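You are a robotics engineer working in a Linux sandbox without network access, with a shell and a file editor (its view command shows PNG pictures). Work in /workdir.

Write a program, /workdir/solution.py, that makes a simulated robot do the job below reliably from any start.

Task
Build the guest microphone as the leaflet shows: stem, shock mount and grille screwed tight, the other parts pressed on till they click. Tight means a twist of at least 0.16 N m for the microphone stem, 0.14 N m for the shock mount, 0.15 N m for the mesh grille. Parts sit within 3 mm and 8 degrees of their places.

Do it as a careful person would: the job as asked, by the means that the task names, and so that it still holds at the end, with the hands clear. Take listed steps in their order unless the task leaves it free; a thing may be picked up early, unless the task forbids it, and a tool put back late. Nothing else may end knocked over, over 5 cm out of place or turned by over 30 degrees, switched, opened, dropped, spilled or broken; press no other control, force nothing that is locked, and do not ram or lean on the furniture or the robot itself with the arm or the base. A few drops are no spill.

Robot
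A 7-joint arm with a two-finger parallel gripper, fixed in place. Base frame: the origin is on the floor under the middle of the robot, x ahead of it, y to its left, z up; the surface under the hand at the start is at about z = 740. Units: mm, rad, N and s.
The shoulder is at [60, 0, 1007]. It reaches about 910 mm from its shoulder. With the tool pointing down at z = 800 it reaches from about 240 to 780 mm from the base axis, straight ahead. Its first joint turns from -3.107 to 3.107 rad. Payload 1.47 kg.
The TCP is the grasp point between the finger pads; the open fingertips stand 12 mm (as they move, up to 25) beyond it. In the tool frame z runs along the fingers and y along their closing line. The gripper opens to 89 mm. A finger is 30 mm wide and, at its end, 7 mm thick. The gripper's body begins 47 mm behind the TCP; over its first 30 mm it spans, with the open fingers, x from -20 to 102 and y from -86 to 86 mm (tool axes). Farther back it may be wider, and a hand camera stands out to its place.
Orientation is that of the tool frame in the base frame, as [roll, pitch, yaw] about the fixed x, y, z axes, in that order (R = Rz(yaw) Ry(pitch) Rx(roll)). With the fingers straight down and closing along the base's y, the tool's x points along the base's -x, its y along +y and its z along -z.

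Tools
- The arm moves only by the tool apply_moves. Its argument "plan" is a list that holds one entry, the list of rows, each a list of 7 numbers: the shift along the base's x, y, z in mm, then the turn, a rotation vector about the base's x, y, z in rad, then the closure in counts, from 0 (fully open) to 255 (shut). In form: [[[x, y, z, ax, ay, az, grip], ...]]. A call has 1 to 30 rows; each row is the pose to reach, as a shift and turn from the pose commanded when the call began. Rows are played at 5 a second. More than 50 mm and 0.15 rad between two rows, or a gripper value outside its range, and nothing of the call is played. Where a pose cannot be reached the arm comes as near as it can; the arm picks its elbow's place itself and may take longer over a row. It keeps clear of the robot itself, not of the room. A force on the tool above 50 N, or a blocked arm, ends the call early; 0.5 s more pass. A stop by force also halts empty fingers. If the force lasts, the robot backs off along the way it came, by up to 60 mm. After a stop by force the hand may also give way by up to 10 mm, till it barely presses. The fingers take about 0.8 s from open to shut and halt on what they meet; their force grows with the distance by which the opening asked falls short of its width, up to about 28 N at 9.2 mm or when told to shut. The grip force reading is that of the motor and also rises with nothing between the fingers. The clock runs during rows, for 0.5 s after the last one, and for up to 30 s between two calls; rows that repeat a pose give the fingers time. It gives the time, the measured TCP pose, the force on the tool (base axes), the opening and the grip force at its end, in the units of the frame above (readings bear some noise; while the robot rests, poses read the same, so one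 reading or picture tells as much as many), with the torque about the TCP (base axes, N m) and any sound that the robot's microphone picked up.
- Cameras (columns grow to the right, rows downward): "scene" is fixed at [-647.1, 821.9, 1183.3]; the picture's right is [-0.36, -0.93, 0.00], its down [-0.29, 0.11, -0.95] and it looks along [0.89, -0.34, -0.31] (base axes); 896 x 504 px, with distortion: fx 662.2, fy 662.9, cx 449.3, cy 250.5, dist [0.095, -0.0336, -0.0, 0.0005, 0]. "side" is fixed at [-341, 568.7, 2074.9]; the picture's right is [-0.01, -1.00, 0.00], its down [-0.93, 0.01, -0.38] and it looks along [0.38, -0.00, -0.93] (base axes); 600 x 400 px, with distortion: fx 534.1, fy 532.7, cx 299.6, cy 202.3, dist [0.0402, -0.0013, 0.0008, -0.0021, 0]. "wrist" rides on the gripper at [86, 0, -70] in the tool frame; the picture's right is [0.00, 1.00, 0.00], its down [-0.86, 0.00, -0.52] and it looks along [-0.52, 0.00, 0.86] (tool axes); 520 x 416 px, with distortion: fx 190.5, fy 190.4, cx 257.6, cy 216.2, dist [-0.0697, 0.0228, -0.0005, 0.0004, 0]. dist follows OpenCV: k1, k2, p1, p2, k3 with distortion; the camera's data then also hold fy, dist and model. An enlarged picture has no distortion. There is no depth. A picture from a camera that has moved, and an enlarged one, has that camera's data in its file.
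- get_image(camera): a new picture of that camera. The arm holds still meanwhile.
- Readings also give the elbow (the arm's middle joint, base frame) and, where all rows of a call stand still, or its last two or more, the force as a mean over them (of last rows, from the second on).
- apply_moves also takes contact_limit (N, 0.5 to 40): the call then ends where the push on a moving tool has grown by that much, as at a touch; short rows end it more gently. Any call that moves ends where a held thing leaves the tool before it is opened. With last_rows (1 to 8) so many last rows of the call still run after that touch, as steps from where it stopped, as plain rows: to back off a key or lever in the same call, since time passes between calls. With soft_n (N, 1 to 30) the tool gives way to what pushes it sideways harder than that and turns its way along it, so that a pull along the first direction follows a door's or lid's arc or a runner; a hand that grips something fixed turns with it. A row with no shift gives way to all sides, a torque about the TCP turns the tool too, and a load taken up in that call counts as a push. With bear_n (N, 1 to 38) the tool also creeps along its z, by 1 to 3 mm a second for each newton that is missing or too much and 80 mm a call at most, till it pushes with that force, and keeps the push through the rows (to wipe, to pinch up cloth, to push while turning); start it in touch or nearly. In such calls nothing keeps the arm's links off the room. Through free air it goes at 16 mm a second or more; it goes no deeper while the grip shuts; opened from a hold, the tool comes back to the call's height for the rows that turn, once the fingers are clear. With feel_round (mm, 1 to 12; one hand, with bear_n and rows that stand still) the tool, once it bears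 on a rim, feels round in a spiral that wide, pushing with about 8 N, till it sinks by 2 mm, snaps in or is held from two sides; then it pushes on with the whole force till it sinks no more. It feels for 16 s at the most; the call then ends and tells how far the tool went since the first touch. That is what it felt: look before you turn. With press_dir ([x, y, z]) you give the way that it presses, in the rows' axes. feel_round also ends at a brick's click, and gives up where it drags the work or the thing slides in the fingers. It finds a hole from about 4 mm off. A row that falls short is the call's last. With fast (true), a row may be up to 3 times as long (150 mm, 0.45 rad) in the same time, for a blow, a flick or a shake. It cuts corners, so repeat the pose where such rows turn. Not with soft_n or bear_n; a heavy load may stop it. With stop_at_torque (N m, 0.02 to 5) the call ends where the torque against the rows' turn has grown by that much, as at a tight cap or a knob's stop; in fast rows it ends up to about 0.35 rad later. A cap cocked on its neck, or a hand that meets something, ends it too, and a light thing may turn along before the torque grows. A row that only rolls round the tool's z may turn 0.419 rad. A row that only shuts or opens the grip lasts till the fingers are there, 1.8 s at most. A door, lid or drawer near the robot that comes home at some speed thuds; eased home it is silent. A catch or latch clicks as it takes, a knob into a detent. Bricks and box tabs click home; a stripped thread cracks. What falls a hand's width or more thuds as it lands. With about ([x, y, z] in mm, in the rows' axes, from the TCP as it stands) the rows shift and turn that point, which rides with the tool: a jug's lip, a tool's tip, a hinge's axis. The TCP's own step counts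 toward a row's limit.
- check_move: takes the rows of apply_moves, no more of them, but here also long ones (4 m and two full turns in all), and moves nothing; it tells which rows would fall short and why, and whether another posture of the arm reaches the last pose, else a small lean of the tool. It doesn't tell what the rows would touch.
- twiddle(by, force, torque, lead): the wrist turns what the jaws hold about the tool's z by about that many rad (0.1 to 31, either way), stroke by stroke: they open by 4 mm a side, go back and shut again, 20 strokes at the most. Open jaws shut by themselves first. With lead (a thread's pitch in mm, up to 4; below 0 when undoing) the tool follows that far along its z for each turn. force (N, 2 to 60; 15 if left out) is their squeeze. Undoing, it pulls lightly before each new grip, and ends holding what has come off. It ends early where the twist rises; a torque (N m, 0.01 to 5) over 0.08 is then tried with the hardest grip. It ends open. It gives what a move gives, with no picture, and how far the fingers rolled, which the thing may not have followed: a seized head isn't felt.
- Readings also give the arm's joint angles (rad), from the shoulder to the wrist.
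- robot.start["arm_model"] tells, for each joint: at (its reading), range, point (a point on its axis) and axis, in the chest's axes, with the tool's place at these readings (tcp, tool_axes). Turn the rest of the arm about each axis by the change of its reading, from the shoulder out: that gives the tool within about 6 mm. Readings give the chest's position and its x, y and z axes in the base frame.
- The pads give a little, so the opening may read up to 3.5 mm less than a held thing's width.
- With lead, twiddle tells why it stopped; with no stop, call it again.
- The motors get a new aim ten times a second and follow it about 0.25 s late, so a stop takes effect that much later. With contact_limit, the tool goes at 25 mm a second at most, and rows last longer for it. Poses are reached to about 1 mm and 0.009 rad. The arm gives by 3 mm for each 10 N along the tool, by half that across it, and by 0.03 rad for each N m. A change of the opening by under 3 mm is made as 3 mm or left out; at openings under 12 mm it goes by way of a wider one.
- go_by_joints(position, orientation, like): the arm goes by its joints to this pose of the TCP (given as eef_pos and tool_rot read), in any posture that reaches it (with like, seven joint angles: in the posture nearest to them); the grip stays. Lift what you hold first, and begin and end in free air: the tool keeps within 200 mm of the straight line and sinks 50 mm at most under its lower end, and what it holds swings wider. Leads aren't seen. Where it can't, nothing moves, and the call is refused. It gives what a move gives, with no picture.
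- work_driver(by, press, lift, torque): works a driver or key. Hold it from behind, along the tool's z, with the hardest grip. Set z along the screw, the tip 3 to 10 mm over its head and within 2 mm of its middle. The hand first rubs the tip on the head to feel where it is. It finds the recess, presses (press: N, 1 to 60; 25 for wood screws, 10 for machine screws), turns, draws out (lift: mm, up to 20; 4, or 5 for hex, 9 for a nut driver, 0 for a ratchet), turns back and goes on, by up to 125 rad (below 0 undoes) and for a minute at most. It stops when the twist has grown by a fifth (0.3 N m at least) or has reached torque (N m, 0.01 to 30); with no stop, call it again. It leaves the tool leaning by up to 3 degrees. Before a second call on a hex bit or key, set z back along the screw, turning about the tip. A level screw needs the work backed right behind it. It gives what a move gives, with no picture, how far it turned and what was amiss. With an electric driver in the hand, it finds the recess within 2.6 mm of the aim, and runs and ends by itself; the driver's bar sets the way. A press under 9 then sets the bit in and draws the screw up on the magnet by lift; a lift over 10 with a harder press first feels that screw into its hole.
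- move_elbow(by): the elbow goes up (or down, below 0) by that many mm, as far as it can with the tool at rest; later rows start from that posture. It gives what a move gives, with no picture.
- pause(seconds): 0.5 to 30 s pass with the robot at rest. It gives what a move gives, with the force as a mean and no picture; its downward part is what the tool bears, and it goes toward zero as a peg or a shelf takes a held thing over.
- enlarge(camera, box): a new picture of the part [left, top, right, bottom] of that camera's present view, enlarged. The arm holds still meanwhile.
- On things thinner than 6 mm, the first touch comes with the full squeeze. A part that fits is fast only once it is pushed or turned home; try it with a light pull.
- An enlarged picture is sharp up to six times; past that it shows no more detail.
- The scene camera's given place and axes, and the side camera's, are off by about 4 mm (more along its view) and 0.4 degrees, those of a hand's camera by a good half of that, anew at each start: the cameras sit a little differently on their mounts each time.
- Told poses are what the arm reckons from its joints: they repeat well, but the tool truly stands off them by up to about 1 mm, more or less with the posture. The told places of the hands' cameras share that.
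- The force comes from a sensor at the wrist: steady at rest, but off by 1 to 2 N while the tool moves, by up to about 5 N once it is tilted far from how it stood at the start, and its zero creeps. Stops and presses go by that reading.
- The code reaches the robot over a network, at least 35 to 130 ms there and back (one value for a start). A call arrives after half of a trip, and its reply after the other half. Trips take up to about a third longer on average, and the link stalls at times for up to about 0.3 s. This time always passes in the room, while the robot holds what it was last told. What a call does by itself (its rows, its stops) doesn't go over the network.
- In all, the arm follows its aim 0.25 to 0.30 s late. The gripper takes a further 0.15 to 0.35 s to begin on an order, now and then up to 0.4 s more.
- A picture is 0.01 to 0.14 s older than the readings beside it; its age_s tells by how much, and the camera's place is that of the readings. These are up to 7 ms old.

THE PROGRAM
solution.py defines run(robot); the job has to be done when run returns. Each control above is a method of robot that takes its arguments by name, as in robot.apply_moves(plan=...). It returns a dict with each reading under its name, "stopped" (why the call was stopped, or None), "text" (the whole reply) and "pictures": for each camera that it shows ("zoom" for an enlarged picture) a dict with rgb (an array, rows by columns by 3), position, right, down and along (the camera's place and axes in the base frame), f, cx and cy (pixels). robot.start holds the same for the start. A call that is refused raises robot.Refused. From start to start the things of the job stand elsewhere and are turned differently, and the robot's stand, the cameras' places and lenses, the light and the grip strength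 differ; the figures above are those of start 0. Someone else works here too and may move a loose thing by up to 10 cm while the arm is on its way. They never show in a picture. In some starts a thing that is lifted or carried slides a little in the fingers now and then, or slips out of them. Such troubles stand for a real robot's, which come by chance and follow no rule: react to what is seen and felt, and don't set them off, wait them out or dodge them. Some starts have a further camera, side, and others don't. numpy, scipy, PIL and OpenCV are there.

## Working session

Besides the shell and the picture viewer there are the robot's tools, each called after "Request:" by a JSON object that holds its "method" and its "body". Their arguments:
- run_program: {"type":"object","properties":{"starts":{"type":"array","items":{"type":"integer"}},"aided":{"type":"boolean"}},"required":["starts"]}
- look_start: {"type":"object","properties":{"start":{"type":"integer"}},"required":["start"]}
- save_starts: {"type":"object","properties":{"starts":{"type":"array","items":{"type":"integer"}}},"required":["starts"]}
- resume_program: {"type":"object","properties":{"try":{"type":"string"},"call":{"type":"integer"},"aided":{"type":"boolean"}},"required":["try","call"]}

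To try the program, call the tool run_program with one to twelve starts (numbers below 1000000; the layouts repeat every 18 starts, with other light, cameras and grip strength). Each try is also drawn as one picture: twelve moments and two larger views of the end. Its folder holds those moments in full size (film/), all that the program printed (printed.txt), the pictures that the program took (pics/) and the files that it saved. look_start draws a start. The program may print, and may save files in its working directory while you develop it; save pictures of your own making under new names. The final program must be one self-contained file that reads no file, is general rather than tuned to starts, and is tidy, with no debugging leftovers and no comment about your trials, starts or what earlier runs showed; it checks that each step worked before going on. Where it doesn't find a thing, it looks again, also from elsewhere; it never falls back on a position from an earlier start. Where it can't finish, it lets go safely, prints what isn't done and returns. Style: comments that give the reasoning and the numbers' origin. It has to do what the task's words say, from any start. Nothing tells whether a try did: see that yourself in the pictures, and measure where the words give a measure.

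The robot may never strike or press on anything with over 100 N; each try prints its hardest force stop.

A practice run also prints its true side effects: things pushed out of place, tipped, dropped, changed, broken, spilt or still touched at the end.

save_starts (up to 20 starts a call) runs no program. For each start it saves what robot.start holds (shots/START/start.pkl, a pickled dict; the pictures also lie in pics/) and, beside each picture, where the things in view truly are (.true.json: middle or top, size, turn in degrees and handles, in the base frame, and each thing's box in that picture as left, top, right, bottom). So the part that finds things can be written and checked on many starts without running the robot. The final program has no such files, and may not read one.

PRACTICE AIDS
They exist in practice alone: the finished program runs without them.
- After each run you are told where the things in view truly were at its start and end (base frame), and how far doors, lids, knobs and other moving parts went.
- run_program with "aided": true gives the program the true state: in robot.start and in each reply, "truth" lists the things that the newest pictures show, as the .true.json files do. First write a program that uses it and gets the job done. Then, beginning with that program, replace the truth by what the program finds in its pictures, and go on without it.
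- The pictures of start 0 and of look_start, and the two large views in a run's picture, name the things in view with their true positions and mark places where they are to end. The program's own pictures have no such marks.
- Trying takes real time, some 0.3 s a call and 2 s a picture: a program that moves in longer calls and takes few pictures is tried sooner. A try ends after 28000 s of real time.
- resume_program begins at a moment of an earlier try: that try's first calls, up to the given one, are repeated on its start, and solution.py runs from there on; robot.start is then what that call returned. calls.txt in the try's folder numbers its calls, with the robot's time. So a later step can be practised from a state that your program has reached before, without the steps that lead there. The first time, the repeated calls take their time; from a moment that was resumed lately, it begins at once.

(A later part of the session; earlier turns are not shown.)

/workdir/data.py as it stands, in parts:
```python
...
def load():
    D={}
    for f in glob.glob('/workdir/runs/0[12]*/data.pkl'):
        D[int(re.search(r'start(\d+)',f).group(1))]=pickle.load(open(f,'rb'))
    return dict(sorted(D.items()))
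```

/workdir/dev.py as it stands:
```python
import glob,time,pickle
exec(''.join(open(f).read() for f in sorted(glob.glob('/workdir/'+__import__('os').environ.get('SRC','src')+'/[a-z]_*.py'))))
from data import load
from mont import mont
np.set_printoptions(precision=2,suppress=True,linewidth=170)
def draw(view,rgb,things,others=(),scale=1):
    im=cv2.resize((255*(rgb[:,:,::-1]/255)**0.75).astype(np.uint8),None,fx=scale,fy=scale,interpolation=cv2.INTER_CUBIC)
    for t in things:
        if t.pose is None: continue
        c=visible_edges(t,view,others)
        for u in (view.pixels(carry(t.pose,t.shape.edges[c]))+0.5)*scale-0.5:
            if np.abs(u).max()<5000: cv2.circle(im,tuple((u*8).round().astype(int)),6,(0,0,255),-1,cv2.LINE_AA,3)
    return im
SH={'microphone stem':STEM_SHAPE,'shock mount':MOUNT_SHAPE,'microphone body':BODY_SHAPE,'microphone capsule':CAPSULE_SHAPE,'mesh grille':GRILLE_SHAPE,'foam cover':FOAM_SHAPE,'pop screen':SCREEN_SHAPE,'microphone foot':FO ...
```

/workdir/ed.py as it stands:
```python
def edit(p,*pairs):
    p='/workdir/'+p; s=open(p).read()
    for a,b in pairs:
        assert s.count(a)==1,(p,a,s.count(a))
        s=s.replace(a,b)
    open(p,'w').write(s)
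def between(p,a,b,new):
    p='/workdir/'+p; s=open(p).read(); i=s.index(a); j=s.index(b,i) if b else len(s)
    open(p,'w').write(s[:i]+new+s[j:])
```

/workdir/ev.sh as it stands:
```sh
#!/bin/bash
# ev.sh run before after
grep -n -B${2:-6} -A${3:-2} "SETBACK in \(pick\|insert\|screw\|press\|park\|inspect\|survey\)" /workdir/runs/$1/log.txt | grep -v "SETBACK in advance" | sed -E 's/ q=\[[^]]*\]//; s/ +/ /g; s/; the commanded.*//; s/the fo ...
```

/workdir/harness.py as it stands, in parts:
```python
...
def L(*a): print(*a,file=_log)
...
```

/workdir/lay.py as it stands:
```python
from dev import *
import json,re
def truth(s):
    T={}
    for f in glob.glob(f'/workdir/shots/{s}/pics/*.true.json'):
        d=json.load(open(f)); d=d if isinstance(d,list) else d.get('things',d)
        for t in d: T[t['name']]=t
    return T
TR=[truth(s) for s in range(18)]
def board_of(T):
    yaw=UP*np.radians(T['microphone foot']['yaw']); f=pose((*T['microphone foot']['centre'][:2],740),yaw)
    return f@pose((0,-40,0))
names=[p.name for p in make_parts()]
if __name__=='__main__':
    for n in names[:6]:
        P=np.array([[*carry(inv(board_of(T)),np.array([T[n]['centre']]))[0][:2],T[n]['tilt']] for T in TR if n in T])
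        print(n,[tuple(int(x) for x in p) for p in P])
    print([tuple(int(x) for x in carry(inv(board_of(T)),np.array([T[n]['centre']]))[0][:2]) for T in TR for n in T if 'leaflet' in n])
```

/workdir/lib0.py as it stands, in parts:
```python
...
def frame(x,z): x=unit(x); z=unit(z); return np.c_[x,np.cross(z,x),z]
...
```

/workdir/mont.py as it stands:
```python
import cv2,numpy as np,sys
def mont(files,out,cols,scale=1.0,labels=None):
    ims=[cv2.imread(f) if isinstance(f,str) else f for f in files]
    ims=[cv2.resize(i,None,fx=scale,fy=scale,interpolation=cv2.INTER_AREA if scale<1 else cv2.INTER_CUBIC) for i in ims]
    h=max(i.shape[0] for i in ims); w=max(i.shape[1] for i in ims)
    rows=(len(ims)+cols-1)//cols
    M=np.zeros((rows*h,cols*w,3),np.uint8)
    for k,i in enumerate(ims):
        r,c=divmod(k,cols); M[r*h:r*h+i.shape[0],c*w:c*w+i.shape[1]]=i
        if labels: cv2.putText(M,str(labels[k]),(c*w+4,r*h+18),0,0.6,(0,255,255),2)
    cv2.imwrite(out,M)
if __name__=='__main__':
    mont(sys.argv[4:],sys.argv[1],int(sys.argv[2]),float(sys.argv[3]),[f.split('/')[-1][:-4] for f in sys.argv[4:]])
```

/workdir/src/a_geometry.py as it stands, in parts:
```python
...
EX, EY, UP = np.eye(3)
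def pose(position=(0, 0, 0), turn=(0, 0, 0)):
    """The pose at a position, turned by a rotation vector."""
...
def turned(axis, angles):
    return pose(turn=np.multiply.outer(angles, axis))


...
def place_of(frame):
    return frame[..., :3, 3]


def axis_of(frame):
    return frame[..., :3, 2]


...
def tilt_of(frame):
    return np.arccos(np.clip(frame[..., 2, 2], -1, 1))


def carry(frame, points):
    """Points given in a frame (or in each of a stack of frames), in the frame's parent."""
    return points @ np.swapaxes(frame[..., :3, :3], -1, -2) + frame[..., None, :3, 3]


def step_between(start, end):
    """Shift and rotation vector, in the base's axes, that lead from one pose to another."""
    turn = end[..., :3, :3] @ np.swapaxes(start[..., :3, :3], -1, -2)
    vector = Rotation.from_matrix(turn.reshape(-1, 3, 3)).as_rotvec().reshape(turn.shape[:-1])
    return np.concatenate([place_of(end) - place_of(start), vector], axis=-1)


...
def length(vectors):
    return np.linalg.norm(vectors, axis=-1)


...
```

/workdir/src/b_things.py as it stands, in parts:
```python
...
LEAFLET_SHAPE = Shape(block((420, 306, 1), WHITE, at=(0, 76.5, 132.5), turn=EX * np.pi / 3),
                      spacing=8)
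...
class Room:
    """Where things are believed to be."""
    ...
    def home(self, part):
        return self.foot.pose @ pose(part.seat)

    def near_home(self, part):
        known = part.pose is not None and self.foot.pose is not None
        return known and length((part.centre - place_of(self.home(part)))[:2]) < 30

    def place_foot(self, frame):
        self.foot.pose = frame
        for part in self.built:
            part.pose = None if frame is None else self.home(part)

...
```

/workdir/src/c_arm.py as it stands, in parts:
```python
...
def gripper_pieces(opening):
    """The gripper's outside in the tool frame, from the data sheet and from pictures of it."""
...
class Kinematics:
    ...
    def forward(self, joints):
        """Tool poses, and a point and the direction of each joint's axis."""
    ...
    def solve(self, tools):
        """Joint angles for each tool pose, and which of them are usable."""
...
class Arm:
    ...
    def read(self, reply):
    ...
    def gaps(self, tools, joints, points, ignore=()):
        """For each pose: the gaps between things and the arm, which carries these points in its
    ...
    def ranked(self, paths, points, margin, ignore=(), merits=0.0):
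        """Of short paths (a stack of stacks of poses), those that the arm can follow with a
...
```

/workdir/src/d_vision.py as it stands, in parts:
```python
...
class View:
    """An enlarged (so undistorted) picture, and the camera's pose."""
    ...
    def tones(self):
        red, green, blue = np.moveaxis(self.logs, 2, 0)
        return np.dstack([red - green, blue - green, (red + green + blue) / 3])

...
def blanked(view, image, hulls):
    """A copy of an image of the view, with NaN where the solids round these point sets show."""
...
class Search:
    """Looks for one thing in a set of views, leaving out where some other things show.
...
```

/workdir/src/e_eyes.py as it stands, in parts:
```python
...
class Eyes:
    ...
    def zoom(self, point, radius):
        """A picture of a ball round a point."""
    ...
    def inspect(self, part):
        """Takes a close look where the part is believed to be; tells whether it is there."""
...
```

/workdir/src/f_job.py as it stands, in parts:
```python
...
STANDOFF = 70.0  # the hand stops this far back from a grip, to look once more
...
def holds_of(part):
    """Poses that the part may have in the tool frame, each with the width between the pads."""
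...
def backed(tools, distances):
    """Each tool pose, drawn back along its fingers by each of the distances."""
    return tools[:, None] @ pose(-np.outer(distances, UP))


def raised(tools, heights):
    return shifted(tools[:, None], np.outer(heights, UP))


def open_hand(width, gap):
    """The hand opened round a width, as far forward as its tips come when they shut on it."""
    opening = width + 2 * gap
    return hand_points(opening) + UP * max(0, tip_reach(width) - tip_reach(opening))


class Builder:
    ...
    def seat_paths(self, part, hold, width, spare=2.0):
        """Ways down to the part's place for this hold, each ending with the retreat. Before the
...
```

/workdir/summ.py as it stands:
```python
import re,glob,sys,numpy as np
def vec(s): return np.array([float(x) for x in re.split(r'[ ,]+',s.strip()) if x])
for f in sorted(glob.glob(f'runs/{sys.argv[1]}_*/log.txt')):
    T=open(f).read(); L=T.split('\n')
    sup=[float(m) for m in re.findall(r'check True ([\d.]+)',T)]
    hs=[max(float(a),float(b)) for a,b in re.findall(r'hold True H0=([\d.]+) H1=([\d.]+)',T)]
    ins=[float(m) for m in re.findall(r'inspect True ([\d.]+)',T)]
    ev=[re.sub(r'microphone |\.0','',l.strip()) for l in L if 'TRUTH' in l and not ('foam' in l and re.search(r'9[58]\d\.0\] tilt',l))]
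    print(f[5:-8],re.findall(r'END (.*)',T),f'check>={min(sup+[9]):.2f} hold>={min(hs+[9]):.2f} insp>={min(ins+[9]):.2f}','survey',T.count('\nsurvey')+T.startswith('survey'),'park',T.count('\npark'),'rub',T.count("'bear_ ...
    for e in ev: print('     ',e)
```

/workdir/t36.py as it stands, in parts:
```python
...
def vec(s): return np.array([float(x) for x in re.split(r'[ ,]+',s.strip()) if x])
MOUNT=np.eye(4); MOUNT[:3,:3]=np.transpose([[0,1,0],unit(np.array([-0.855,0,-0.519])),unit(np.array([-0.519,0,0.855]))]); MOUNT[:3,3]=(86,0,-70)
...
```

```bash
cd /workdir; grep -l "screen" t2[0-9].py t3[0-2].py x*.py; cat t25.py | head -40; diff src_pivot_draft/f_job.py src_bak6/f_job.py | head -80
```

```text
x3.py
from t12 import *
import sys
ims=[]
for f in sys.argv[1:]:
    d,a,vs=load_hold(f); p=a.held
    for v in vs:
        ims.append(draw(v,v.rgb,[p]))
    e=Eyes.__new__(Eyes); e.arm=a; del sups[:]; e.check_hold(vs); print(np.array(sups),step_between(d['hold'],a.hold))
    ims.append(draw(vs[-1],vs[-1].rgb,[p]))
w=max(i.shape[1] for i in ims);h=max(i.shape[0] for i in ims)
ims=[cv2.copyMakeBorder(i,0,h-i.shape[0],0,w-i.shape[1],0) for i in ims]
while len(ims)%3: ims.append(ims[0]*0)
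cv2.imwrite('v/a.jpg',np.vstack([np.hstack(ims[k:k+3]) for k in range(0,len(ims),3)]))
13c13
< SLANTS = np.radians([0, -10, -20, -30, 15, 30, 40, 65, 78, 90, -90, -45, -36, 115, 140, 155])
---
> SLANTS = np.radians([0, -10, -20, -30, 15, 30, 40, 65, 78, 90, -90, 115, 140, 155])
64,65c64,65
<         return self.arm.ranked(paths[lean < 1], open_hand(width, gap), 0.7 * gap,
<                                merits=-20 * lean[lean < 1])
---
>         return self.arm.ranked(paths[lean < 0.9], open_hand(width, gap), 0.7 * gap,
>                                merits=-20 * lean[lean < 0.9])
75c75
<     def parking_paths(self, part, hold, width, may_lie=True):
---
>     def parking_paths(self, part, hold, width):
98,100c98
<             upright = paths_to(room.holder.pose @ turned(UP, [0, np.pi]), 0)
<         if len(upright) or not may_lie:
<             return upright
---
>             upright = paths_to(room.holder.pose, 0)
102c100
<         return paths_to_spots(lying[:, None] @ turned(UP, [0, np.pi]))
---
>         return upright if len(upright) else paths_to_spots(lying[:, None] @ turned(UP, [0, np.pi]))
106,107c104,105
<         part on, else with one that can stand it up or lay it down better. A hold that has twice
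<         come to nothing is passed over. Gives the grip's pose, the hold and its width."""
---
>         part on, or else with one that can set it down better. A hold that has twice come to
>         nothing is passed over. Gives the grip's pose, the hold and its width."""
110,111c108,109
<         aims = self.seat_paths, partial(self.parking_paths, may_lie=False), self.parking_paths
<         for onward, gap, (hold, width) in product(aims, (8, 4), holds):
---
>         for onward, gap, (hold, width) in product((self.seat_paths, self.parking_paths), (8, 4),
>                                                   holds):
```

```bash
cd /workdir; cat x3.py | head -50; cat > t39.py <<'E'
from t23 import *
from collections import Counter
def mk(s):
    T=TR[s]
    class R: start=pickle.load(open(f'shots/{s}/start.pkl','rb')); Refused=Exception
    b=Builder(R()); room=b.room; B=room.board.pose=board_of(T)
    room.built=room.parts[:6]; room.place_foot(B@pose((0,40,6))); room.holder.pose=B@pose((-240,50,6))
    room.leaflet.pose=B@pose((30,330,133))@pose(-LEAFLET_SHAPE.centre)
    return b
if __name__=='__main__':
  for s in range(18):
    b=mk(s); room=b.room; p=room.parts[6]; p.pose=room.holder.pose
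    out=[]
    for h,w in holds_of(p):
        if w<10 : continue
        sl=round(float(np.degrees(np.arctan2(*(h[:3,2]*[-1,0,-1])[[0,2]]))))
        if abs(sl)<50: continue
        a=len(b.seat_paths(p,h,w))
        hp=[]
        for flip in (0,np.pi):
            tools=(room.holder.pose@turned(UP,flip)@inv(h))[None]
            paths=np.concatenate([raised(tools,(STANDOFF,30,0)),backed(tools,[STANDOFF])],1)
            hp.append(len(b.arm.ranked(paths,open_hand(w,5),6,ignore=[p,room.holder])))
        if a: out.append(f'S{sl}')
        if any(hp): out.append(f'H{sl}')
    print(s,place_of(room.board.pose)[:2],dict(Counter(out)))
E
python t39.py
```

```text
def _run(robot):
    robot.apply_moves(plan=[[[0,-20,0,0,0,0,255],[0,-20,-35,0,0,0,255],[0,-20,-70,0,0,0,255],[0,-20,-70,0,0,0,255],[0,-10,-70,0,0,0,255],[0,0,-70,0,0,0,255],[0,10,-70,0,0,0,255],[0,10,-30,0,0,0,255],[0,0,0,0,0,0,255]]])
    p=robot.pause(seconds=3)
    r=robot.get_image(camera='wrist'); robot.start={**robot.start,**p,**r}
    print([ (t['centre'],t['tilt'],t['yaw']) for t in r['truth'] if t['name']=='pop screen'])
    b=Builder(robot); room,eyes=b.room,b.eyes
    room.board.pose=pose((244,428,740),UP*np.radians(-45))
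    room.built=room.parts[:6]; room.place_foot(pose((278,452.8,746),UP*np.radians(-49.5)))
    room.holder.pose=pose((110,632.5,746),UP*np.radians(-45))
    eyes.find_board()
    eyes.correction=pose((-0.21,-0.42,-1.83),(-7.65e-3,4.68e-3,-1.39e-3))
    try:
        for _ in range(3):
            try:
                if b.advance(room.parts[6]): print('done'); break
            except Setback as s: print(s); b.back_off()
    except Setback as s: print('Stopped',s)
    b.retire()
0 [137.72 533.72] {}
1 [243.72 498.72] {}
2 [208.72 533.72] {}
3 [425. 130.] {'S-65': 4, 'S-78': 3}
4 [425. 280.] {}
5 [279.72 462.72] {}
6 [173.72 498.72] {}
7 [208.72 533.72] {}
8 [208.72 462.72] {}
9 [243.72 498.72] {}
10 [208.72 462.72] {}
11 [425.  80.] {'S-65': 4, 'S-78': 3}
12 [243.72 498.72] {}
13 [173.72 498.72] {}
14 [375. 230.] {'S-65': 4}
15 [243.72 427.72] {}
16 [279.72 462.72] {}
17 [243.72 498.72] {}
```

```bash
cd /workdir; cat > t40.py <<'E'
from t39 import *
for s in (1,4,8):
    b=mk(s); room=b.room; p=room.parts[6]; p.pose=room.holder.pose; arm=b.arm
    if s==1: print(arm.kinematics.low,arm.kinematics.high)
    seen=set()
    for hold,w in holds_of(p):
        if w<10: continue
        sl=round(float(np.degrees(np.arctan2(*(hold[:3,2]*[-1,0,-1])[[0,2]]))))
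        key=(sl,round(hold[1,1]))
        if abs(sl)<50 or abs(sl)>95 or key in seen: continue
        seen.add(key)
        tool=room.home(p)@inv(hold)
        if (axis_of(tool)@room.foot.pose[:3,0])<0: continue
        j,ok=arm.kinematics.solve(tool[None])
        g,h=arm.gaps(tool[None],j,open_hand(w,5),[p])
        err=step_between(arm.kinematics.forward(j)[0][0],tool)
        print(s,key,ok,j[0],'err',round(length(err[:3]),1),'gap',g.min().round(1),'h',h.round(1))
E
python t40.py
```

```text
[-2.97 -1.94 -2.97  0.45 -2.97  0.25 -2.97] [2.97 1.98 2.97 3.08 2.97 3.03 2.97]
1 (-65, -1) [False] [ 1.61  1.64  0.    0.1  -0.83  2.19  2.19] err 37.2 gap 0.5 h [34.2]
1 (-78, -1) [False] [ 1.64  1.71  0.    0.1  -0.98  2.31  2.17] err 68.2 gap 0.5 h [13.7]
1 (-90, -1) [False] [ 1.66  1.67  0.    0.3  -1.04  2.38  2.25] err 90.6 gap -10.7 h [-8.5]
1 (90, 1) [False] [ 1.66  1.79  0.    0.1  -1.12  2.42 -1.01] err 94.8 gap -10.7 h [-54.5]
4 (-65, -1) [False] [ 0.99  1.43  0.    0.46 -0.66  2.19  2.45] err 4.3 gap 0.5 h [34.2]
4 (-78, -1) [False] [ 1.03  1.67  0.    0.16 -0.82  2.44  2.34] err 43.6 gap 0.5 h [13.7]
4 (-90, -1) [False] [ 1.04  1.54  0.    0.51 -0.79  2.45  2.47] err 71.3 gap -10.7 h [-8.5]
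4 (90, 1) [False] [ 1.05  1.74  0.    0.16 -0.92  2.56 -0.84] err 73.7 gap -10.7 h [-54.5]
8 (-65, -1) [ True] [ 1.65  1.38  0.    0.57 -0.74  2.08  2.38] err 0.0 gap 0.5 h [34.2]
8 (-78, -1) [False] [ 1.69  1.68  0.    0.17 -0.94  2.33  2.22] err 32.2 gap 0.5 h [13.7]
8 (-90, -1) [False] [ 1.7   1.53  0.    0.55 -0.94  2.34  2.37] err 58.5 gap -10.7 h [-8.5]
8 (90, 1) [False] [ 1.71  1.77  0.    0.15 -1.08  2.44 -0.97] err 59.5 gap -10.7 h [-54.5]
```

Request:
{"method": "run_program", "body": {"starts": [119,120,121,122,123,124,125], "aided": true}}

```text
start 119: the program ran to its end; ended at 703 s after 468 calls; force stops 0; side effects: none; picture: runs/064_start119/film.png
truly, at the start (base frame, mm): microphone stem middle [366.0, 98.0, 759.0], turned 115.0 degrees; shock mount middle [325.0, 308.0, 768.0], turned 18.0 degrees; microphone body middle [438.0, -56.0, 767.0], turned -46.0 degrees; microphone capsule middle [302.0, 102.0, 757.0], turned 140.0 degrees; mesh grille middle [528.0, -114.0, 769.0], turned -18.0 degrees; foam cover middle [400.0, -174.0, 775.0], turned 100.0 degrees; pop screen middle [475.0, 320.0, 857.0], turned -90.0 degrees; microphone foot middle [465.0, 80.0, 763.0], turned -90.0 degrees; green work board middle [425.0, 80.0, 751.0], turned -90.0 degrees; guest microphone leaflet middle [711.0, 100.0, 873.0], turned -79.0 degrees
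truly, at the end (base frame, mm): microphone stem middle [463.0, 51.0, 799.0], turned -38.0 degrees; shock mount middle [463.0, 51.0, 846.0], turned -5.0 degrees; microphone body middle [463.0, 51.0, 890.0], turned 115.0 degrees; microphone capsule middle [463.0, 51.0, 940.0], turned 102.0 degrees; mesh grille middle [463.0, 51.0, 945.0], turned 26.0 degrees; foam cover middle [463.0, 51.0, 954.0], turned 126.0 degrees; pop screen middle [465.0, 127.0, 876.0], turned -92.0 degrees; microphone foot middle [464.0, 79.0, 763.0], turned -91.0 degrees; green work board middle [425.0, 80.0, 751.0], turned -90.0 degrees; guest microphone leaflet middle [711.0, 100.0, 873.0], turned -79.0 degrees
shock mount: it is no longer where it was
mesh grille: the pads no longer feel it
The microphone is built.

start 120: the program ran to its end; ended at 666 s after 429 calls; force stops 0; side effects: none; picture: runs/064_start120/film.png
truly, at the start (base frame, mm): microphone stem middle [89.0, 588.0, 759.0], turned 74.0 degrees; shock mount middle [192.0, 658.0, 768.0], turned 91.0 degrees; microphone body middle [309.0, 368.0, 767.0], turned 144.0 degrees; microphone capsule middle [173.0, 440.0, 757.0], turned -60.0 degrees; mesh grille middle [450.0, 334.0, 769.0], turned 7.0 degrees; foam cover middle [354.0, 281.0, 775.0], turned -67.0 degrees; pop screen middle [110.0, 704.0, 857.0], turned -45.0 degrees; purple t-shirt middle [724.0, 354.0, 784.0], its own corners (two of the hem, then the upper outer ends) [[652.0, 415.0, 743.0], [744.0, 360.0, 742.0], [576.0, 320.0, 752.0], [718.0, 445.0, 741.0]], the middle of its top edge [780.0, 254.0, 745.0], 12% lying open
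truly, at the end (base frame, mm): microphone stem middle [293.0, 506.0, 799.0], turned 179.0 degrees; shock mount middle [293.0, 506.0, 846.0], turned 93.0 degrees; microphone body middle [293.0, 506.0, 890.0], turned -38.0 degrees; microphone capsule middle [293.0, 506.0, 940.0], turned -73.0 degrees; mesh grille middle [293.0, 506.0, 945.0], turned 42.0 degrees; foam cover middle [293.0, 506.0, 954.0], turned -70.0 degrees; pop screen middle [239.0, 560.0, 876.0], turned -46.0 degrees; microphone foot middle [273.0, 526.0, 763.0], turned -45.0 degrees; green work board middle [244.0, 498.0, 751.0], turned -45.0 degrees; guest microphone leaflet middle [521.0, 726.0, 873.0], turned -47.0 degrees
The microphone is built.

start 121: the program ran to its end; ended at 689 s after 442 calls; force stops 0; side effects: none; picture: runs/064_start121/film.png
truly, at the start (base frame, mm): microphone stem middle [78.0, 511.0, 759.0], turned 78.0 degrees; shock mount middle [125.0, 675.0, 768.0], turned -60.0 degrees; microphone body middle [305.0, 390.0, 767.0], turned -25.0 degrees; microphone capsule middle [303.0, 465.0, 757.0], turned -47.0 degrees; mesh grille middle [233.0, 235.0, 767.0], turned 120.0 degrees; foam cover middle [441.0, 424.0, 774.0], turned -128.0 degrees; pop screen middle [39.0, 704.0, 857.0], turned -45.0 degrees; microphone foot middle [202.0, 527.0, 763.0], turned -45.0 degrees; green work board middle [173.0, 499.0, 751.0], turned -45.0 degrees; guest microphone leaflet middle [380.0, 784.0, 873.0], turned -57.0 degrees
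truly, at the end (base frame, mm): microphone stem middle [222.0, 506.0, 799.0], turned -4.0 degrees; shock mount middle [222.0, 506.0, 846.0], turned -64.0 degrees; microphone body middle [222.0, 506.0, 890.0], turned -11.0 degrees; microphone capsule middle [222.0, 506.0, 940.0], turned -34.0 degrees; mesh grille middle [222.0, 506.0, 945.0], turned 118.0 degrees; foam cover middle [222.0, 506.0, 954.0], turned -108.0 degrees; pop screen middle [169.0, 561.0, 876.0], turned -44.0 degrees; microphone foot middle [202.0, 526.0, 763.0], turned -46.0 degrees; green work board middle [173.0, 499.0, 751.0], turned -45.0 degrees; guest microphone leaflet middle [380.0, 784.0, 873.0], turned -57.0 degrees
foam cover: it is not to be seen on its place
The microphone is built.

start 122: the program ran to its end; ended at 710 s after 436 calls; force stops 0; side effects: none; picture: runs/064_start122/film.png
truly, at the start (base frame, mm): microphone stem middle [319.0, 285.0, 759.0], turned -150.0 degrees; shock mount middle [303.0, 425.0, 768.0], turned -60.0 degrees; microphone body middle [244.0, 167.0, 767.0], turned 175.0 degrees; microphone capsule middle [297.0, 190.0, 757.0], turned 68.0 degrees; mesh grille middle [470.0, -30.0, 769.0], turned -16.0 degrees; foam cover middle [332.0, -50.0, 775.0], turned 32.0 degrees; pop screen middle [425.0, 470.0, 857.0], turned -90.0 degrees; microphone foot middle [415.0, 230.0, 763.0], turned -90.0 degrees; green work board middle [375.0, 230.0, 751.0], turned -90.0 degrees
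truly, at the end (base frame, mm): microphone stem middle [415.0, 202.0, 799.0], turned -60.0 degrees; shock mount middle [415.0, 202.0, 846.0], turned -94.0 degrees; microphone body middle [415.0, 202.0, 890.0], turned -177.0 degrees; microphone capsule middle [415.0, 202.0, 940.0], turned 65.0 degrees; mesh grille middle [415.0, 202.0, 945.0], turned 24.0 degrees; foam cover middle [415.0, 202.0, 954.0], turned 72.0 degrees; pop screen middle [415.0, 278.0, 876.0], turned -91.0 degrees; microphone foot middle [415.0, 230.0, 763.0], turned -90.0 degrees; green work board middle [375.0, 230.0, 751.0], turned -90.0 degrees; guest microphone leaflet middle [723.0, 176.0, 873.0], turned -98.0 degrees
foam cover: the pads no longer feel it
The microphone is built.

start 123: the program ran to its end; ended at 850 s after 538 calls; force stops 0; side effects: none; picture: runs/064_start123/film.png
truly, at the start (base frame, mm): microphone stem middle [218.0, 381.0, 759.0], turned -97.0 degrees; shock mount middle [61.0, 447.0, 768.0], turned -86.0 degrees; microphone body middle [374.0, 328.0, 767.0], turned 42.0 degrees; microphone capsule middle [424.0, 426.0, 757.0], turned 152.0 degrees; mesh grille middle [320.0, 171.0, 769.0], turned 143.0 degrees; foam cover middle [469.0, 380.0, 775.0], turned -129.0 degrees; pop screen middle [110.0, 633.0, 857.0], turned -45.0 degrees; microphone foot middle [272.0, 456.0, 763.0], turned -45.0 degrees; green work board middle [244.0, 428.0, 751.0], turned -45.0 degrees; guest microphone leaflet middle [535.0, 573.0, 873.0], turned -52.0 degrees
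truly, at the end (base frame, mm): microphone stem middle [293.0, 435.0, 799.0], turned 174.0 degrees; shock mount middle [293.0, 435.0, 846.0], turned -124.0 degrees; microphone body middle [293.0, 435.0, 890.0], turned -146.0 degrees; microphone capsule middle [293.0, 435.0, 940.0], turned 157.0 degrees; mesh grille middle [293.0, 435.0, 945.0], turned 174.0 degrees; foam cover middle [293.0, 435.0, 954.0], turned -106.0 degrees; pop screen middle [240.0, 489.0, 876.0], turned -46.0 degrees; microphone foot middle [273.0, 455.0, 763.0], turned -46.0 degrees; green work board middle [244.0, 428.0, 751.0], turned -45.0 degrees; guest microphone leaflet middle [535.0, 573.0, 873.0], turned -52.0 degrees
microphone body: it slipped out of the fingers
microphone body: it touched something on the way down
microphone body: it touched something on the way down
The microphone is built.

start 124: the program ran to its end; ended at 752 s after 475 calls; force stops 0; side effects: none; picture: runs/064_start124/film.png
truly, at the start (base frame, mm): microphone stem middle [155.0, 540.0, 759.0], turned -116.0 degrees; shock mount middle [124.0, 456.0, 768.0], turned -22.0 degrees; microphone body middle [458.0, 405.0, 767.0], turned -115.0 degrees; microphone capsule middle [209.0, 440.0, 757.0], turned -24.0 degrees; mesh grille middle [450.0, 321.0, 769.0], turned -118.0 degrees; foam cover middle [537.0, 270.0, 772.0], turned 37.0 degrees; pop screen middle [145.0, 668.0, 857.0], turned -45.0 degrees; green work board middle [279.0, 463.0, 751.0], turned -45.0 degrees; microphone foot middle [308.0, 491.0, 763.0], turned -45.0 degrees
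truly, at the end (base frame, mm): microphone stem middle [326.0, 468.0, 799.0], turned 173.0 degrees; shock mount middle [326.0, 468.0, 846.0], turned -47.0 degrees; microphone body middle [326.0, 468.0, 890.0], turned 74.0 degrees; microphone capsule middle [326.0, 468.0, 940.0], turned -25.0 degrees; mesh grille middle [326.0, 468.0, 945.0], turned -86.0 degrees; foam cover middle [326.0, 468.0, 954.0], turned 81.0 degrees; pop screen middle [274.0, 523.0, 876.0], turned -46.0 degrees; microphone foot middle [307.0, 488.0, 763.0], turned -47.0 degrees; green work board middle [279.0, 463.0, 751.0], turned -45.0 degrees; guest microphone leaflet middle [556.0, 622.0, 873.0], turned -36.0 degrees
microphone body: the fingers touched something on the way down
foam cover: it is not to be seen on its place
The microphone is built.

start 125: the program ran to its end; ended at 840 s after 526 calls; force stops 0; side effects: none; picture: runs/064_start125/film.png
truly, at the start (base frame, mm): microphone stem middle [70.0, 604.0, 759.0], turned -150.0 degrees; shock mount middle [221.0, 721.0, 766.0], turned -68.0 degrees; microphone body middle [176.0, 434.0, 767.0], turned 119.0 degrees; microphone capsule middle [404.0, 509.0, 757.0], turned 112.0 degrees; mesh grille middle [433.0, 392.0, 769.0], turned -39.0 degrees; foam cover middle [414.0, 203.0, 769.0], turned -58.0 degrees; pop screen middle [110.0, 704.0, 857.0], turned -45.0 degrees
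truly, at the end (base frame, mm): microphone stem middle [291.0, 506.0, 799.0], turned -14.0 degrees; shock mount middle [291.0, 506.0, 846.0], turned -69.0 degrees; microphone body middle [291.0, 506.0, 890.0], turned -42.0 degrees; microphone capsule middle [291.0, 506.0, 940.0], turned 128.0 degrees; mesh grille middle [291.0, 506.0, 945.0], turned -11.0 degrees; foam cover middle [291.0, 506.0, 954.0], turned -13.0 degrees; pop screen middle [239.0, 561.0, 876.0], turned -47.0 degrees; microphone foot middle [272.0, 526.0, 763.0], turned -46.0 degrees; green work board middle [244.0, 499.0, 751.0], turned -45.0 degrees; guest microphone leaflet middle [534.0, 706.0, 873.0], turned -30.0 degrees
foam cover: it is no longer where it was
The microphone is built.
```

```bash
cd /workdir; python summ.py 064 | cut -c1-200; ./ev.sh 064_start123 14 1 | cut -c1-200 | head -70
```

```text
064_start119 ['calls=468 real=1000 cpu=94'] check>=0.40 hold>=0.54 insp>=0.99 survey 2 park 0 rub 3 spiral 1 cramped 0 false 9 thud 0 slants ['65', '0', '0', '65', '0', '0', '0', '0', '0']
      TRUTH shock mount [325, 308, 768] -> [345, 230, 768] tilt 0 at #115
064_start120 ['calls=429 real=863 cpu=73'] check>=0.37 hold>=0.48 insp>=0.80 survey 1 park 0 rub 2 spiral 0 cramped 0 false 8 thud 0 slants ['78', '0', '65', '0', '0', '0', '20']
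064_start121 ['calls=442 real=913 cpu=77'] check>=0.41 hold>=0.49 insp>=0.92 survey 1 park 0 rub 2 spiral 1 cramped 0 false 9 thud 0 slants ['65', '0', '78', '0', '0', '0', '20']
      TRUTH foam cover [220, 504, 978] -> [221, 505, 969] tilt 4 at #396
064_start122 ['calls=436 real=946 cpu=81'] check>=0.35 hold>=0.49 insp>=0.88 survey 1 park 0 rub 0 spiral 0 cramped 0 false 8 thud 0 slants ['78', '0', '65', '0', '0', '0', '0', '0']
      TRUTH body [244, 166, 767] -> [243, 157, 767] tilt 82 at #50
064_start123 ['calls=538 real=1150 cpu=121'] check>=0.31 hold>=0.45 insp>=0.84 survey 2 park 1 rub 2 spiral 1 cramped 0 false 15 thud 1 slants ['78', '0', '78', '78', '65', '0', '0', '0', '0']
      TRUTH body [391, 283, 794] -> [431, 243, 767] tilt 90 at #267
064_start124 ['calls=475 real=983 cpu=101'] check>=0.00 hold>=0.55 insp>=1.04 survey 2 park 0 rub 2 spiral 1 cramped 0 false 7 thud 0 slants ['65', '0', '90', '90', '0', '0', '0', '10']
      TRUTH body [458, 404, 767] -> [408, 402, 767] tilt 90 at #210
064_start125 ['calls=526 real=1066 cpu=140'] check>=0.42 hold>=0.59 insp>=0.99 survey 4 park 0 rub 3 spiral 2 cramped 0 false 12 thud 0 slants ['65', '20', '65', '0', '0', '0', '0', '20']
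      TRUTH foam cover [414, 203, 769] -> [405, 154, 769] tilt 0 at #415
      TRUTH foam cover [405, 154, 769] -> [403, 143, 769] tilt 0 at #416
216-pick body cpu=51
217-approach body cpu=51
218- #204 t=334.8 n=1 [0 0 0 0 0 0 88.82] -> [301.1, 270.1, 893.5] w=57.6 F=[-0.2, -0.1, 0.4] Mz=0.0 
219- #206 t=338.2 n=13 [93.28 79.87 -46.72 -0.02 0.23 1.22 88.82] -> [394.3, 349.8, 846.3] w=57.6 F=[0.1, 0.2, 0.1] Mz=0.01 
220- approach slant=78 lean=13 hold=[-56.73 0 23.73]
221- check True 0.63 pic 207 body c=[372.8 331.1 767.3] tilt=90.7 err=[0.8 0.1 0.3] true tilt=90
222- #208 t=339.6 n=3 [-1.37 -1.75 -9.22 0 0 0 88.82] -> [392.6, 348.7, 837.6] w=57.6 F=[-0.2, -0.1, 0.4] Mz=0.0 
223- #209 t=342.4 n=3 [-8.75 -8.3 -53.19 0 0 0 88.82] {'cl': 3.5} -> [384.3, 340.2, 784.9] w=57.6 F=[-0.1, 0.0, 0.3] Mz=0.0 
224- #210 t=343.6 n=3 [-1.46 -0.65 -6.35 -0.01 0 0 88.82] {'cl': 3.5} -> [382.6, 339.0, 777.9] w=57.6 F=[-0.2, -0.2, 0.4] Mz=0.01 
225- #211 t=345.5 n=1 [0 0 0 0 0 0 255.] -> [382.3, 339.3, 778.1] w=41.3 F=[-0.6, 0.1, 0.3] Mz=0.01 
226- #212 t=346.9 n=4 [0 0 6 0 0 0 255.] {'cl': 6} -> [382.7, 339.4, 783.3] w=41.3 F=[-0.3, 0.0, -2.2] Mz=0.01 
227- #213 t=348.9 n=2 [-0.4 -0.1 34.8 0 0 0 255 ] {'cl': 8} -> [382.6, 339.0, 818.8] w=41.3 F=[-0.1, -0.2, -2.2] Mz=-0.01 
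228-insert body cpu=52
229- #215 t=351.0 n=29 [-78.09 101.6 147.83 1.66 0.55 1.58 255 ] -> [382.6, 339.1, 964.8] w=0.0 F=[0.0, -0.2, 0.5] Mz=0.0 thud stopped in row 6: the held thing left the tool
230:SETBACK in insert: it slipped out of the fingers
--
254- #238 t=386.8 n=25 [-10.92 15.01 105.24 -1.04 -1.15 1.73 255 ] -> [350.4, 342.9, 926.0] w=41.3 F=[-0.2, -0.2, -2.4] Mz=0.0 
255- #239 t=388.3 n=1 [0] {'by': 80} -> [350.7, 342.9, 926.5] w=41.3 F=[-0.2, 0.0, -2.0] Mz=-0.02 
256- #240 t=390.7 n=9 [-59.33 75.32 47.99 -0.21 -0.52 0.69 255 ] -> [290.5, 418.1, 974.4] w=41.3 F=[0.1, -0.1, -2.1] Mz=0.01 
257- hold True H0=0.50 H1=0.50 pic 241 moved [0.89 0.33 1.02 0 -0.01 -0.02] body c=[301.8 428.7 961.1] tilt=0.3 err=[-0.2 -0.3 25.1] true tilt=178 tool err [24.4 0.2 -5.7]
258- check True 0.63 pic 243 foot c=[274.1 456.6 763 ] tilt=0.0 err=[1.1 0.6 0 ] true tilt=0 yaw=-45.0/-45.0
259- check True 0.65 pic 241 foot c=[273.2 455.7 763 ] tilt=0.0 err=[0.2 -0.3 0 ] true tilt=0 yaw=-45.0/-45.0
260- check False 0.00 pic 241 stem c=[293 435.9 799 ] tilt=0.0 err=[0 -0.1 0 ] true tilt=0
261- check True 0.70 pic 241 shock mount c=[292.9 436.1 846 ] tilt=0.0 err=[-0.1 0.1 0 ] true tilt=0
262- #244 t=393.9 n=2 [-8.75 7.21 -33.57 0 0 0.01 255 ] {'cl': 6} -> [282.1, 425.4, 941.2] w=41.3 F=[-0.2, -0.1, -2.0] Mz=-0.02 
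263- hold True H0=0.50 H1=0.51 pic 245 moved [0.03 0.09 0.06 -0.01 0.05 -0.03] body c=[293.4 436.1 927.9] tilt=0.2 err=[-0.6 0.1 24.9] true tilt=178 tool err [24.2 -0.4 -5.7]
264- check False 0.00 pic 245 foot c=[273.1 455.8 763 ] tilt=0.0 err=[0.1 -0.2 0 ] true tilt=0 yaw=-45.0/-45.0
265- check False 0.00 pic 245 stem c=[292.9 436.1 799 ] tilt=0.0 err=[-0.1 0.1 0 ] true tilt=0
266- check True 0.79 pic 245 shock mount c=[293 435.7 846 ] tilt=0.0 err=[0 -0.3 0 ] true tilt=0
267- #247 t=395.8 n=1 [-0.35 -0.38 -9.37 0 0 0 255 ] {'cl': 6} -> [282.6, 425.9, 938.2] w=41.3 F=[-0.4, -0.7, 0.9] Mz=0.02 stopped in row 1: TOUCH
268:SETBACK in insert: it touched something on the way down
--
273-advance body cpu=56
274-insert body cpu=56
275- #251 t=400.9 n=3 [7.74 -9.87 -5.18 -0.01 -0.01 0 255 ] -> [290.1, 416.3, 973.0] w=41.3 F=[-0.2, -0.1, -2.1] Mz=-0.03 
276- hold True H0=0.49 H1=0.50 pic 252 moved [-0.07 -0.15 -0.09 0 -0.03 0.02] body c=[301.2 427 959.6] tilt=0.3 err=[0.2 0 24.6] true tilt=178 tool err [24 0.2 -5.3]
277- check True 0.62 pic 254 foot c=[272.2 454.9 763 ] tilt=0.0 err=[-0.8 -1.1 0 ] true tilt=0 yaw=-45.1/-45.0
278- check True 0.75 pic 252 foot c=[271.1 453.7 763 ] tilt=0.0 err=[-1.9 -2.3 0 ] true tilt=0 yaw=-45.1/-45.0
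279- check False 0.00 pic 252 stem c=[290.9 433.9 799 ] tilt=0.0 err=[-2.1 -2.1 0 ] true tilt=0
280- check True 0.71 pic 252 shock mount c=[292.8 436.1 846 ] tilt=0.0 err=[-0.2 0.1 0 ] true tilt=0
281- #255 t=404.0 n=2 [-8.39 9.1 -32.13 0.01 0 0 255 ] {'cl': 6} -> [282.0, 425.6, 940.5] w=41.3 F=[-0.1, -0.2, -2.5] Mz=0.0 
282- hold True H0=0.51 H1=0.52 pic 256 moved [0 -0.04 0 0 0.01 0 ] body c=[293.1 436.4 927.2] tilt=0.2 err=[0.1 0.4 24.2] true tilt=178 tool err [23.7 -0.3 -4.8]
283- check False 0.00 pic 256 foot c=[273.1 456 763 ] tilt=0.0 err=[0.1 0 0 ] true tilt=0 yaw=-45.1/-45.0
284- check False 0.00 pic 256 stem c=[292.8 436.1 799 ] tilt=0.0 err=[-0.2 0.1 0 ] true tilt=0
285- check True 0.78 pic 256 shock mount c=[292.8 435.7 846 ] tilt=0.0 err=[-0.2 -0.3 0 ] true tilt=0
286- #258 t=406.1 n=1 [-0.26 -0.67 -8.63 0 0 0 255 ] {'cl': 6} -> [281.9, 425.3, 938.2] w=41.3 F=[-0.5, -0.5, 0.3] Mz=0.01 stopped in row 1: TOUCH
287:SETBACK in insert: it touched something on the way down
```

```bash
cd /workdir; sed -n 230,253p runs/064_start123/log.txt | grep -v '^  #' | cut -c1-200; ls runs/064_start123/o | awk -F_ '$1>215 && $1<245' | tr '\n' ' '
```

```text
SETBACK in insert: it slipped out of the fingers
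SETBACK in advance: it slipped out of the fingers
back_off  cpu=52
advance microphone body cpu=52
inspect microphone body cpu=52
  inspect True 0.84 microphone body c=[369.4 341.  767.7] tilt=92.2 err=[-13.6 -18.    0.7] true tilt=90
pick microphone body cpu=54
approach microphone body cpu=54
  approach slant=78 lean=18 hold=[-56.73   0.    27.23]
  check True 0.34 pic 230 microphone body c=[368.4 340.6 767.6] tilt=92.3 err=[-14.6 -18.4   0.6] true tilt=90
insert microphone body cpu=55
0220_inspect.jpg 0223_inspect.jpg 0226_inspect.jpg 0226_room.pkl 0230_check.jpg 0241_check.jpg 0241_hold.jpg 0241_hold.pkl 0242_hold.jpg 0243_check.jpg 
```

```bash
cd /workdir; python mont.py v/m.jpg 3 0.7 runs/064_start123/o/02{20,23,26}_inspect.jpg runs/064_start123/o/0230_check.jpg runs/064_start123/o/024{1,2}_hold.jpg && echo ok
```

```text
ok
```

View /workdir/v/m.jpg

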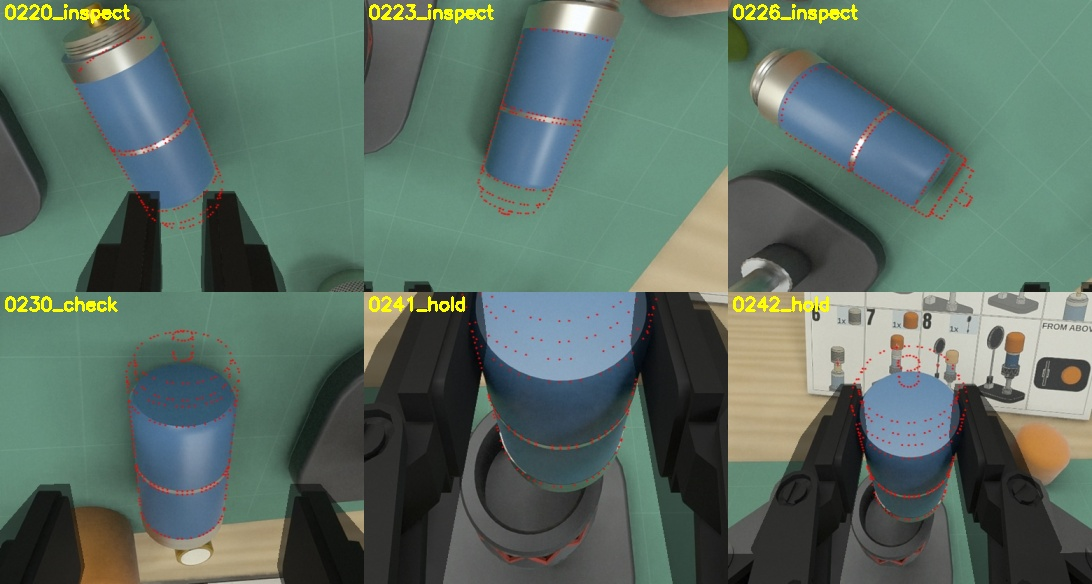

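```bash
cd /workdir; cat > t41.py <<'E'
"""replay of close looks with a displaced belief: python t41.py RUNGLOBS SHIFT [every]"""
from t36 import *
def cases(d):
    T=open(d+'/log.txt').read()
    m=re.search(r'correction \[(.*?)\]',T)
    if not m: return []
    corr=pose(vec(m[1])[:3]); L=T.split('\n'); out=[]; n=0
    rooms=sorted(glob.glob(d+'/o/*_room.pkl')); ins=sorted(int(f[-16:-12]) for f in glob.glob(d+'/o/*_inspect.jpg'))
    lines=[l for k,l in enumerate(L) if l.startswith('  inspect True') and L[k+1].startswith('pick')]
    if len(lines)!=len(rooms): return []
    for f,l in zip(rooms,lines):
        k=int(f[-13:-9]); m=re.search(r'True ([\d.]+) (.*?) c=\[(.*?)\] tilt=([\d.]+) err=\[(.*?)\] true tilt=(\d+)',l)
        if m: out.append((d,f,[i for i in ins if i<=k][-3:],corr,vec(m[3])-vec(m[5]),int(m[6]),length(vec(m[5]))))
    return out
_tint={}
def rd(f):
    j=json.load(open(f[:-4]+'.json')); j['rgb']=cv2.imread(f)[:,:,::-1]; return j
def one(c):
    d,f,pics,corr,tc,tt,err0=c
    if d not in _tint:
        vs=[View(rd(g)) for g in sorted(glob.glob(d+'/pics/*zoom.png'))[:8]]
        _tint[d]=np.median(np.concatenate([v.tones[v.green] for v in vs]),0)
    R=pickle.load(open(f,'rb')); room=Room()
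    for t in [room.board,room.foot,room.leaflet,room.holder,*room.parts]: t.pose=R['poses'].get(t.name)
    room.built=room.parts[:R['built']]; part=[p for p in room.parts if p.name==R['part']][0]
    if room.near_home(part): return None
    views=[]
    for n in pics:
        v=View(rd(f'{d}/pics/{n+1:03d}_zoom.png'),_tint[d]); tool=v.frame@inv(MOUNT); v.frame=v.frame@corr
        v.logs=blanked(v,v.logs,[carry(tool,p) for p in gripper_pieces(R['reply']['gripper_width'])]); views.append(v)
    rng=np.random.default_rng(pics[-1]+len(d)); a=rng.uniform(0,7); s=float(sys.argv[2])*(err0<5)
    if s:
        c0=part.centre; part.pose=pose(c0+s*np.array([np.cos(a),np.sin(a),0]),UP*rng.uniform(0,7))@pose(-c0)@part.pose
    e=Eyes.__new__(Eyes); e.room=room; e.close_views=lambda p:views
    ms=[]; sb=Search.best
    def best(s,g):
        r=sb(s,g); ms.append(r[0]); return r
    Search.best=best; t0=time.process_time(); ok=e.inspect(part); Search.best=sb
    return f[5:-9],part.name,ok,round(float(ms[-1]),2),round(float(length(part.centre-tc)),1),round(float(abs(np.degrees(tilt_of(part.pose))-tt))),time.process_time()-t0
if __name__=='__main__':
    from multiprocessing import Pool
    cs=[c for g in sys.argv[1].split(',') for d in sorted(glob.glob('runs/'+g)) for c in cases(d)]
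    every=int(sys.argv[3]) if len(sys.argv)>3 else 1
    cs=[c for k,c in enumerate(cs) if k%every==0 or c[-1]>5]
    R=[r for r in Pool(2).map(one,cs) if r]
    for r in R:
        if r[2] and (r[4]>4 or r[5]>15): print('WRONG',r[:6])
    print(len(R),'not found',sum(not r[2] for r in R),'cpu',np.mean([r[6] for r in R]).round(1))
    for n in sorted({r[1] for r in R}):
        g=[r for r in R if r[1]==n and r[2] and r[4]<=4 and r[5]<=15]
        print(n,len(g),'of',sum(r[1]==n for r in R),np.percentile([r[3] for r in g] or [0],[0,10,50]),np.percentile([r[4] for r in g] or [0],[50,90]))
E
export OMP_NUM_THREADS=1; time python t41.py '06[2-4]*' 22 2
```

```text
multiprocessing.pool.RemoteTraceback: 
"""
Traceback (most recent call last):
  File "/workdir/t41.py", line 29, in one
    v=View(rd(f'{d}/pics/{n+1:03d}_zoom.png'),_tint[d]); tool=v.frame@inv(MOUNT); v.frame=v.frame@corr
           ~~^^^^^^^^^^^^^^^^^^^^^^^^^^^^^^^^
  File "/workdir/t41.py", line 17, in rd
    j=json.load(open(f[:-4]+'.json')); j['rgb']=cv2.imread(f)[:,:,::-1]; return j
                ~~~~^^^^^^^^^^^^^^^^
FileNotFoundError: [Errno 2] No such file or directory: 'runs/062_start105/pics/034_zoom.json'
"""

The above exception was the direct cause of the following exception:

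Traceback (most recent call last):
  File "/workdir/t41.py", line 45, in <module>
    R=[r for r in Pool(2).map(one,cs) if r]
                  ~~~~~~~~~~~^^^^^^^^
FileNotFoundError: [Errno 2] No such file or directory: 'runs/062_start105/pics/034_zoom.json'

real	0m1.293s
user	0m1.500s
sys	0m0.235s
```

```bash
cd /workdir; ls runs/062_start105/pics/*zoom.png | xargs -n1 basename | cut -c1-3 | tr '\n' ' '; echo; ls runs/062_start105/o/*.jpg | xargs -n1 basename | grep -v clutter | cut -c1-4 | uniq | tr '\n' ' '
```

```text
005 006 009 010 013 014 018 019 023 027 032 036 040 043 048 056 068 069 070 072 073 084 136 141 144 150 154 164 165 166 168 169 212 215 218 221 226 231 234 237 241 242 245 246 249 250 253 254 258 261 264 268 279 280 281 283 284 296 299 302 306 310 319 320 321 323 324 339 349 352 355 358 362 372 373 374 376 377 421 424 427 430 434 441 444 445 447 449 450 459 465 468 471 475 479 488 489 490 492 493 504 
0004 0005 0008 0009 0012 0013 0016 0017 0020 0023 0027 0030 0033 0036 0040 0046 0055 0056 0057 0059 0060 0069 0114 0118 0121 0126 0130 0139 0140 0141 0143 0144 0182 0185 0188 0191 0195 0200 0203 0206 0209 0210 0213 0214 0217 0218 0221 0222 0225 0228 0231 0235 0245 0246 0247 0249 0250 0261 0264 0267 0270 0274 0283 0284 0285 0287 0288 0302 0311 0314 0317 0320 0324 0333 0334 0335 0337 0338 0379 0382 0385 0388 0392 0399 0402 0403 0404 0406 0407 0416 0422 0425 0428 0431 0435 0444 0445 0446 0448 0449 0459 
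```

```bash
cd /workdir; python - <<'E'
from ed import *
edit('t41.py',
("""    if len(lines)!=len(rooms): return []
""","""    ns=sorted({int(os.path.basename(f)[:4]) for f in glob.glob(d+'/o/*.jpg') if 'clutter' not in f}); zs=sorted(glob.glob(d+'/pics/*zoom.png'))
    if len(lines)!=len(rooms) or len(ns)!=len(zs): print('skip',d,len(ns),len(zs)); return []
    Z=dict(zip(ns,zs))
"""),
("[i for i in ins if i<=k][-3:]","[Z[i] for i in ins if i<=k][-3:]"),
("rd(f'{d}/pics/{n+1:03d}_zoom.png')","rd(n)"),
("pics[-1]+len(d)","int(f[-13:-9])+len(d)"))
E
export OMP_NUM_THREADS=1; time python t41.py '06[2-4]*' 22 2
```

```text
WRONG ('063_start114/o/0196', 'microphone body', True, 0.78, 21.5, 6)
WRONG ('063_start116/o/0043', 'microphone stem', True, 0.79, 5.2, 15)
WRONG ('063_start118/o/0154', 'shock mount', True, 0.8, 12.5, 97)
WRONG ('064_start119/o/0040', 'microphone stem', True, 0.97, 4.5, 0)
WRONG ('064_start119/o/0116', 'shock mount', True, 1.0, 81.8, 0)
WRONG ('064_start119/o/0157', 'shock mount', True, 0.81, 12.7, 93)
WRONG ('064_start121/o/0197', 'microphone body', True, 0.77, 24.4, 5)
WRONG ('064_start122/o/0115', 'shock mount', True, 0.82, 10.3, 86)
WRONG ('064_start123/o/0226', 'microphone body', True, 0.83, 22.4, 2)
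83 not found 22 cpu 1.1
foam cover 13 of 13 [1.11 1.13 1.22] [1.5  2.12]
mesh grille 7 of 9 [0.77 0.93 1.14] [1.6  2.56]
microphone body 6 of 12 [0.85 1.03 1.29] [1.5 2.9]
microphone capsule 2 of 13 [0.96 1.01 1.2 ] [1.9  2.06]
microphone stem 9 of 15 [0.99 1.02 1.1 ] [1.1 1.9]
pop screen 7 of 9 [0.83 0.85 0.89] [1.7 3.3]
shock mount 8 of 12 [1.14 1.2  1.33] [1.7 2.1]
real	0m53.939s
user	1m37.383s
sys	0m1.873s
```

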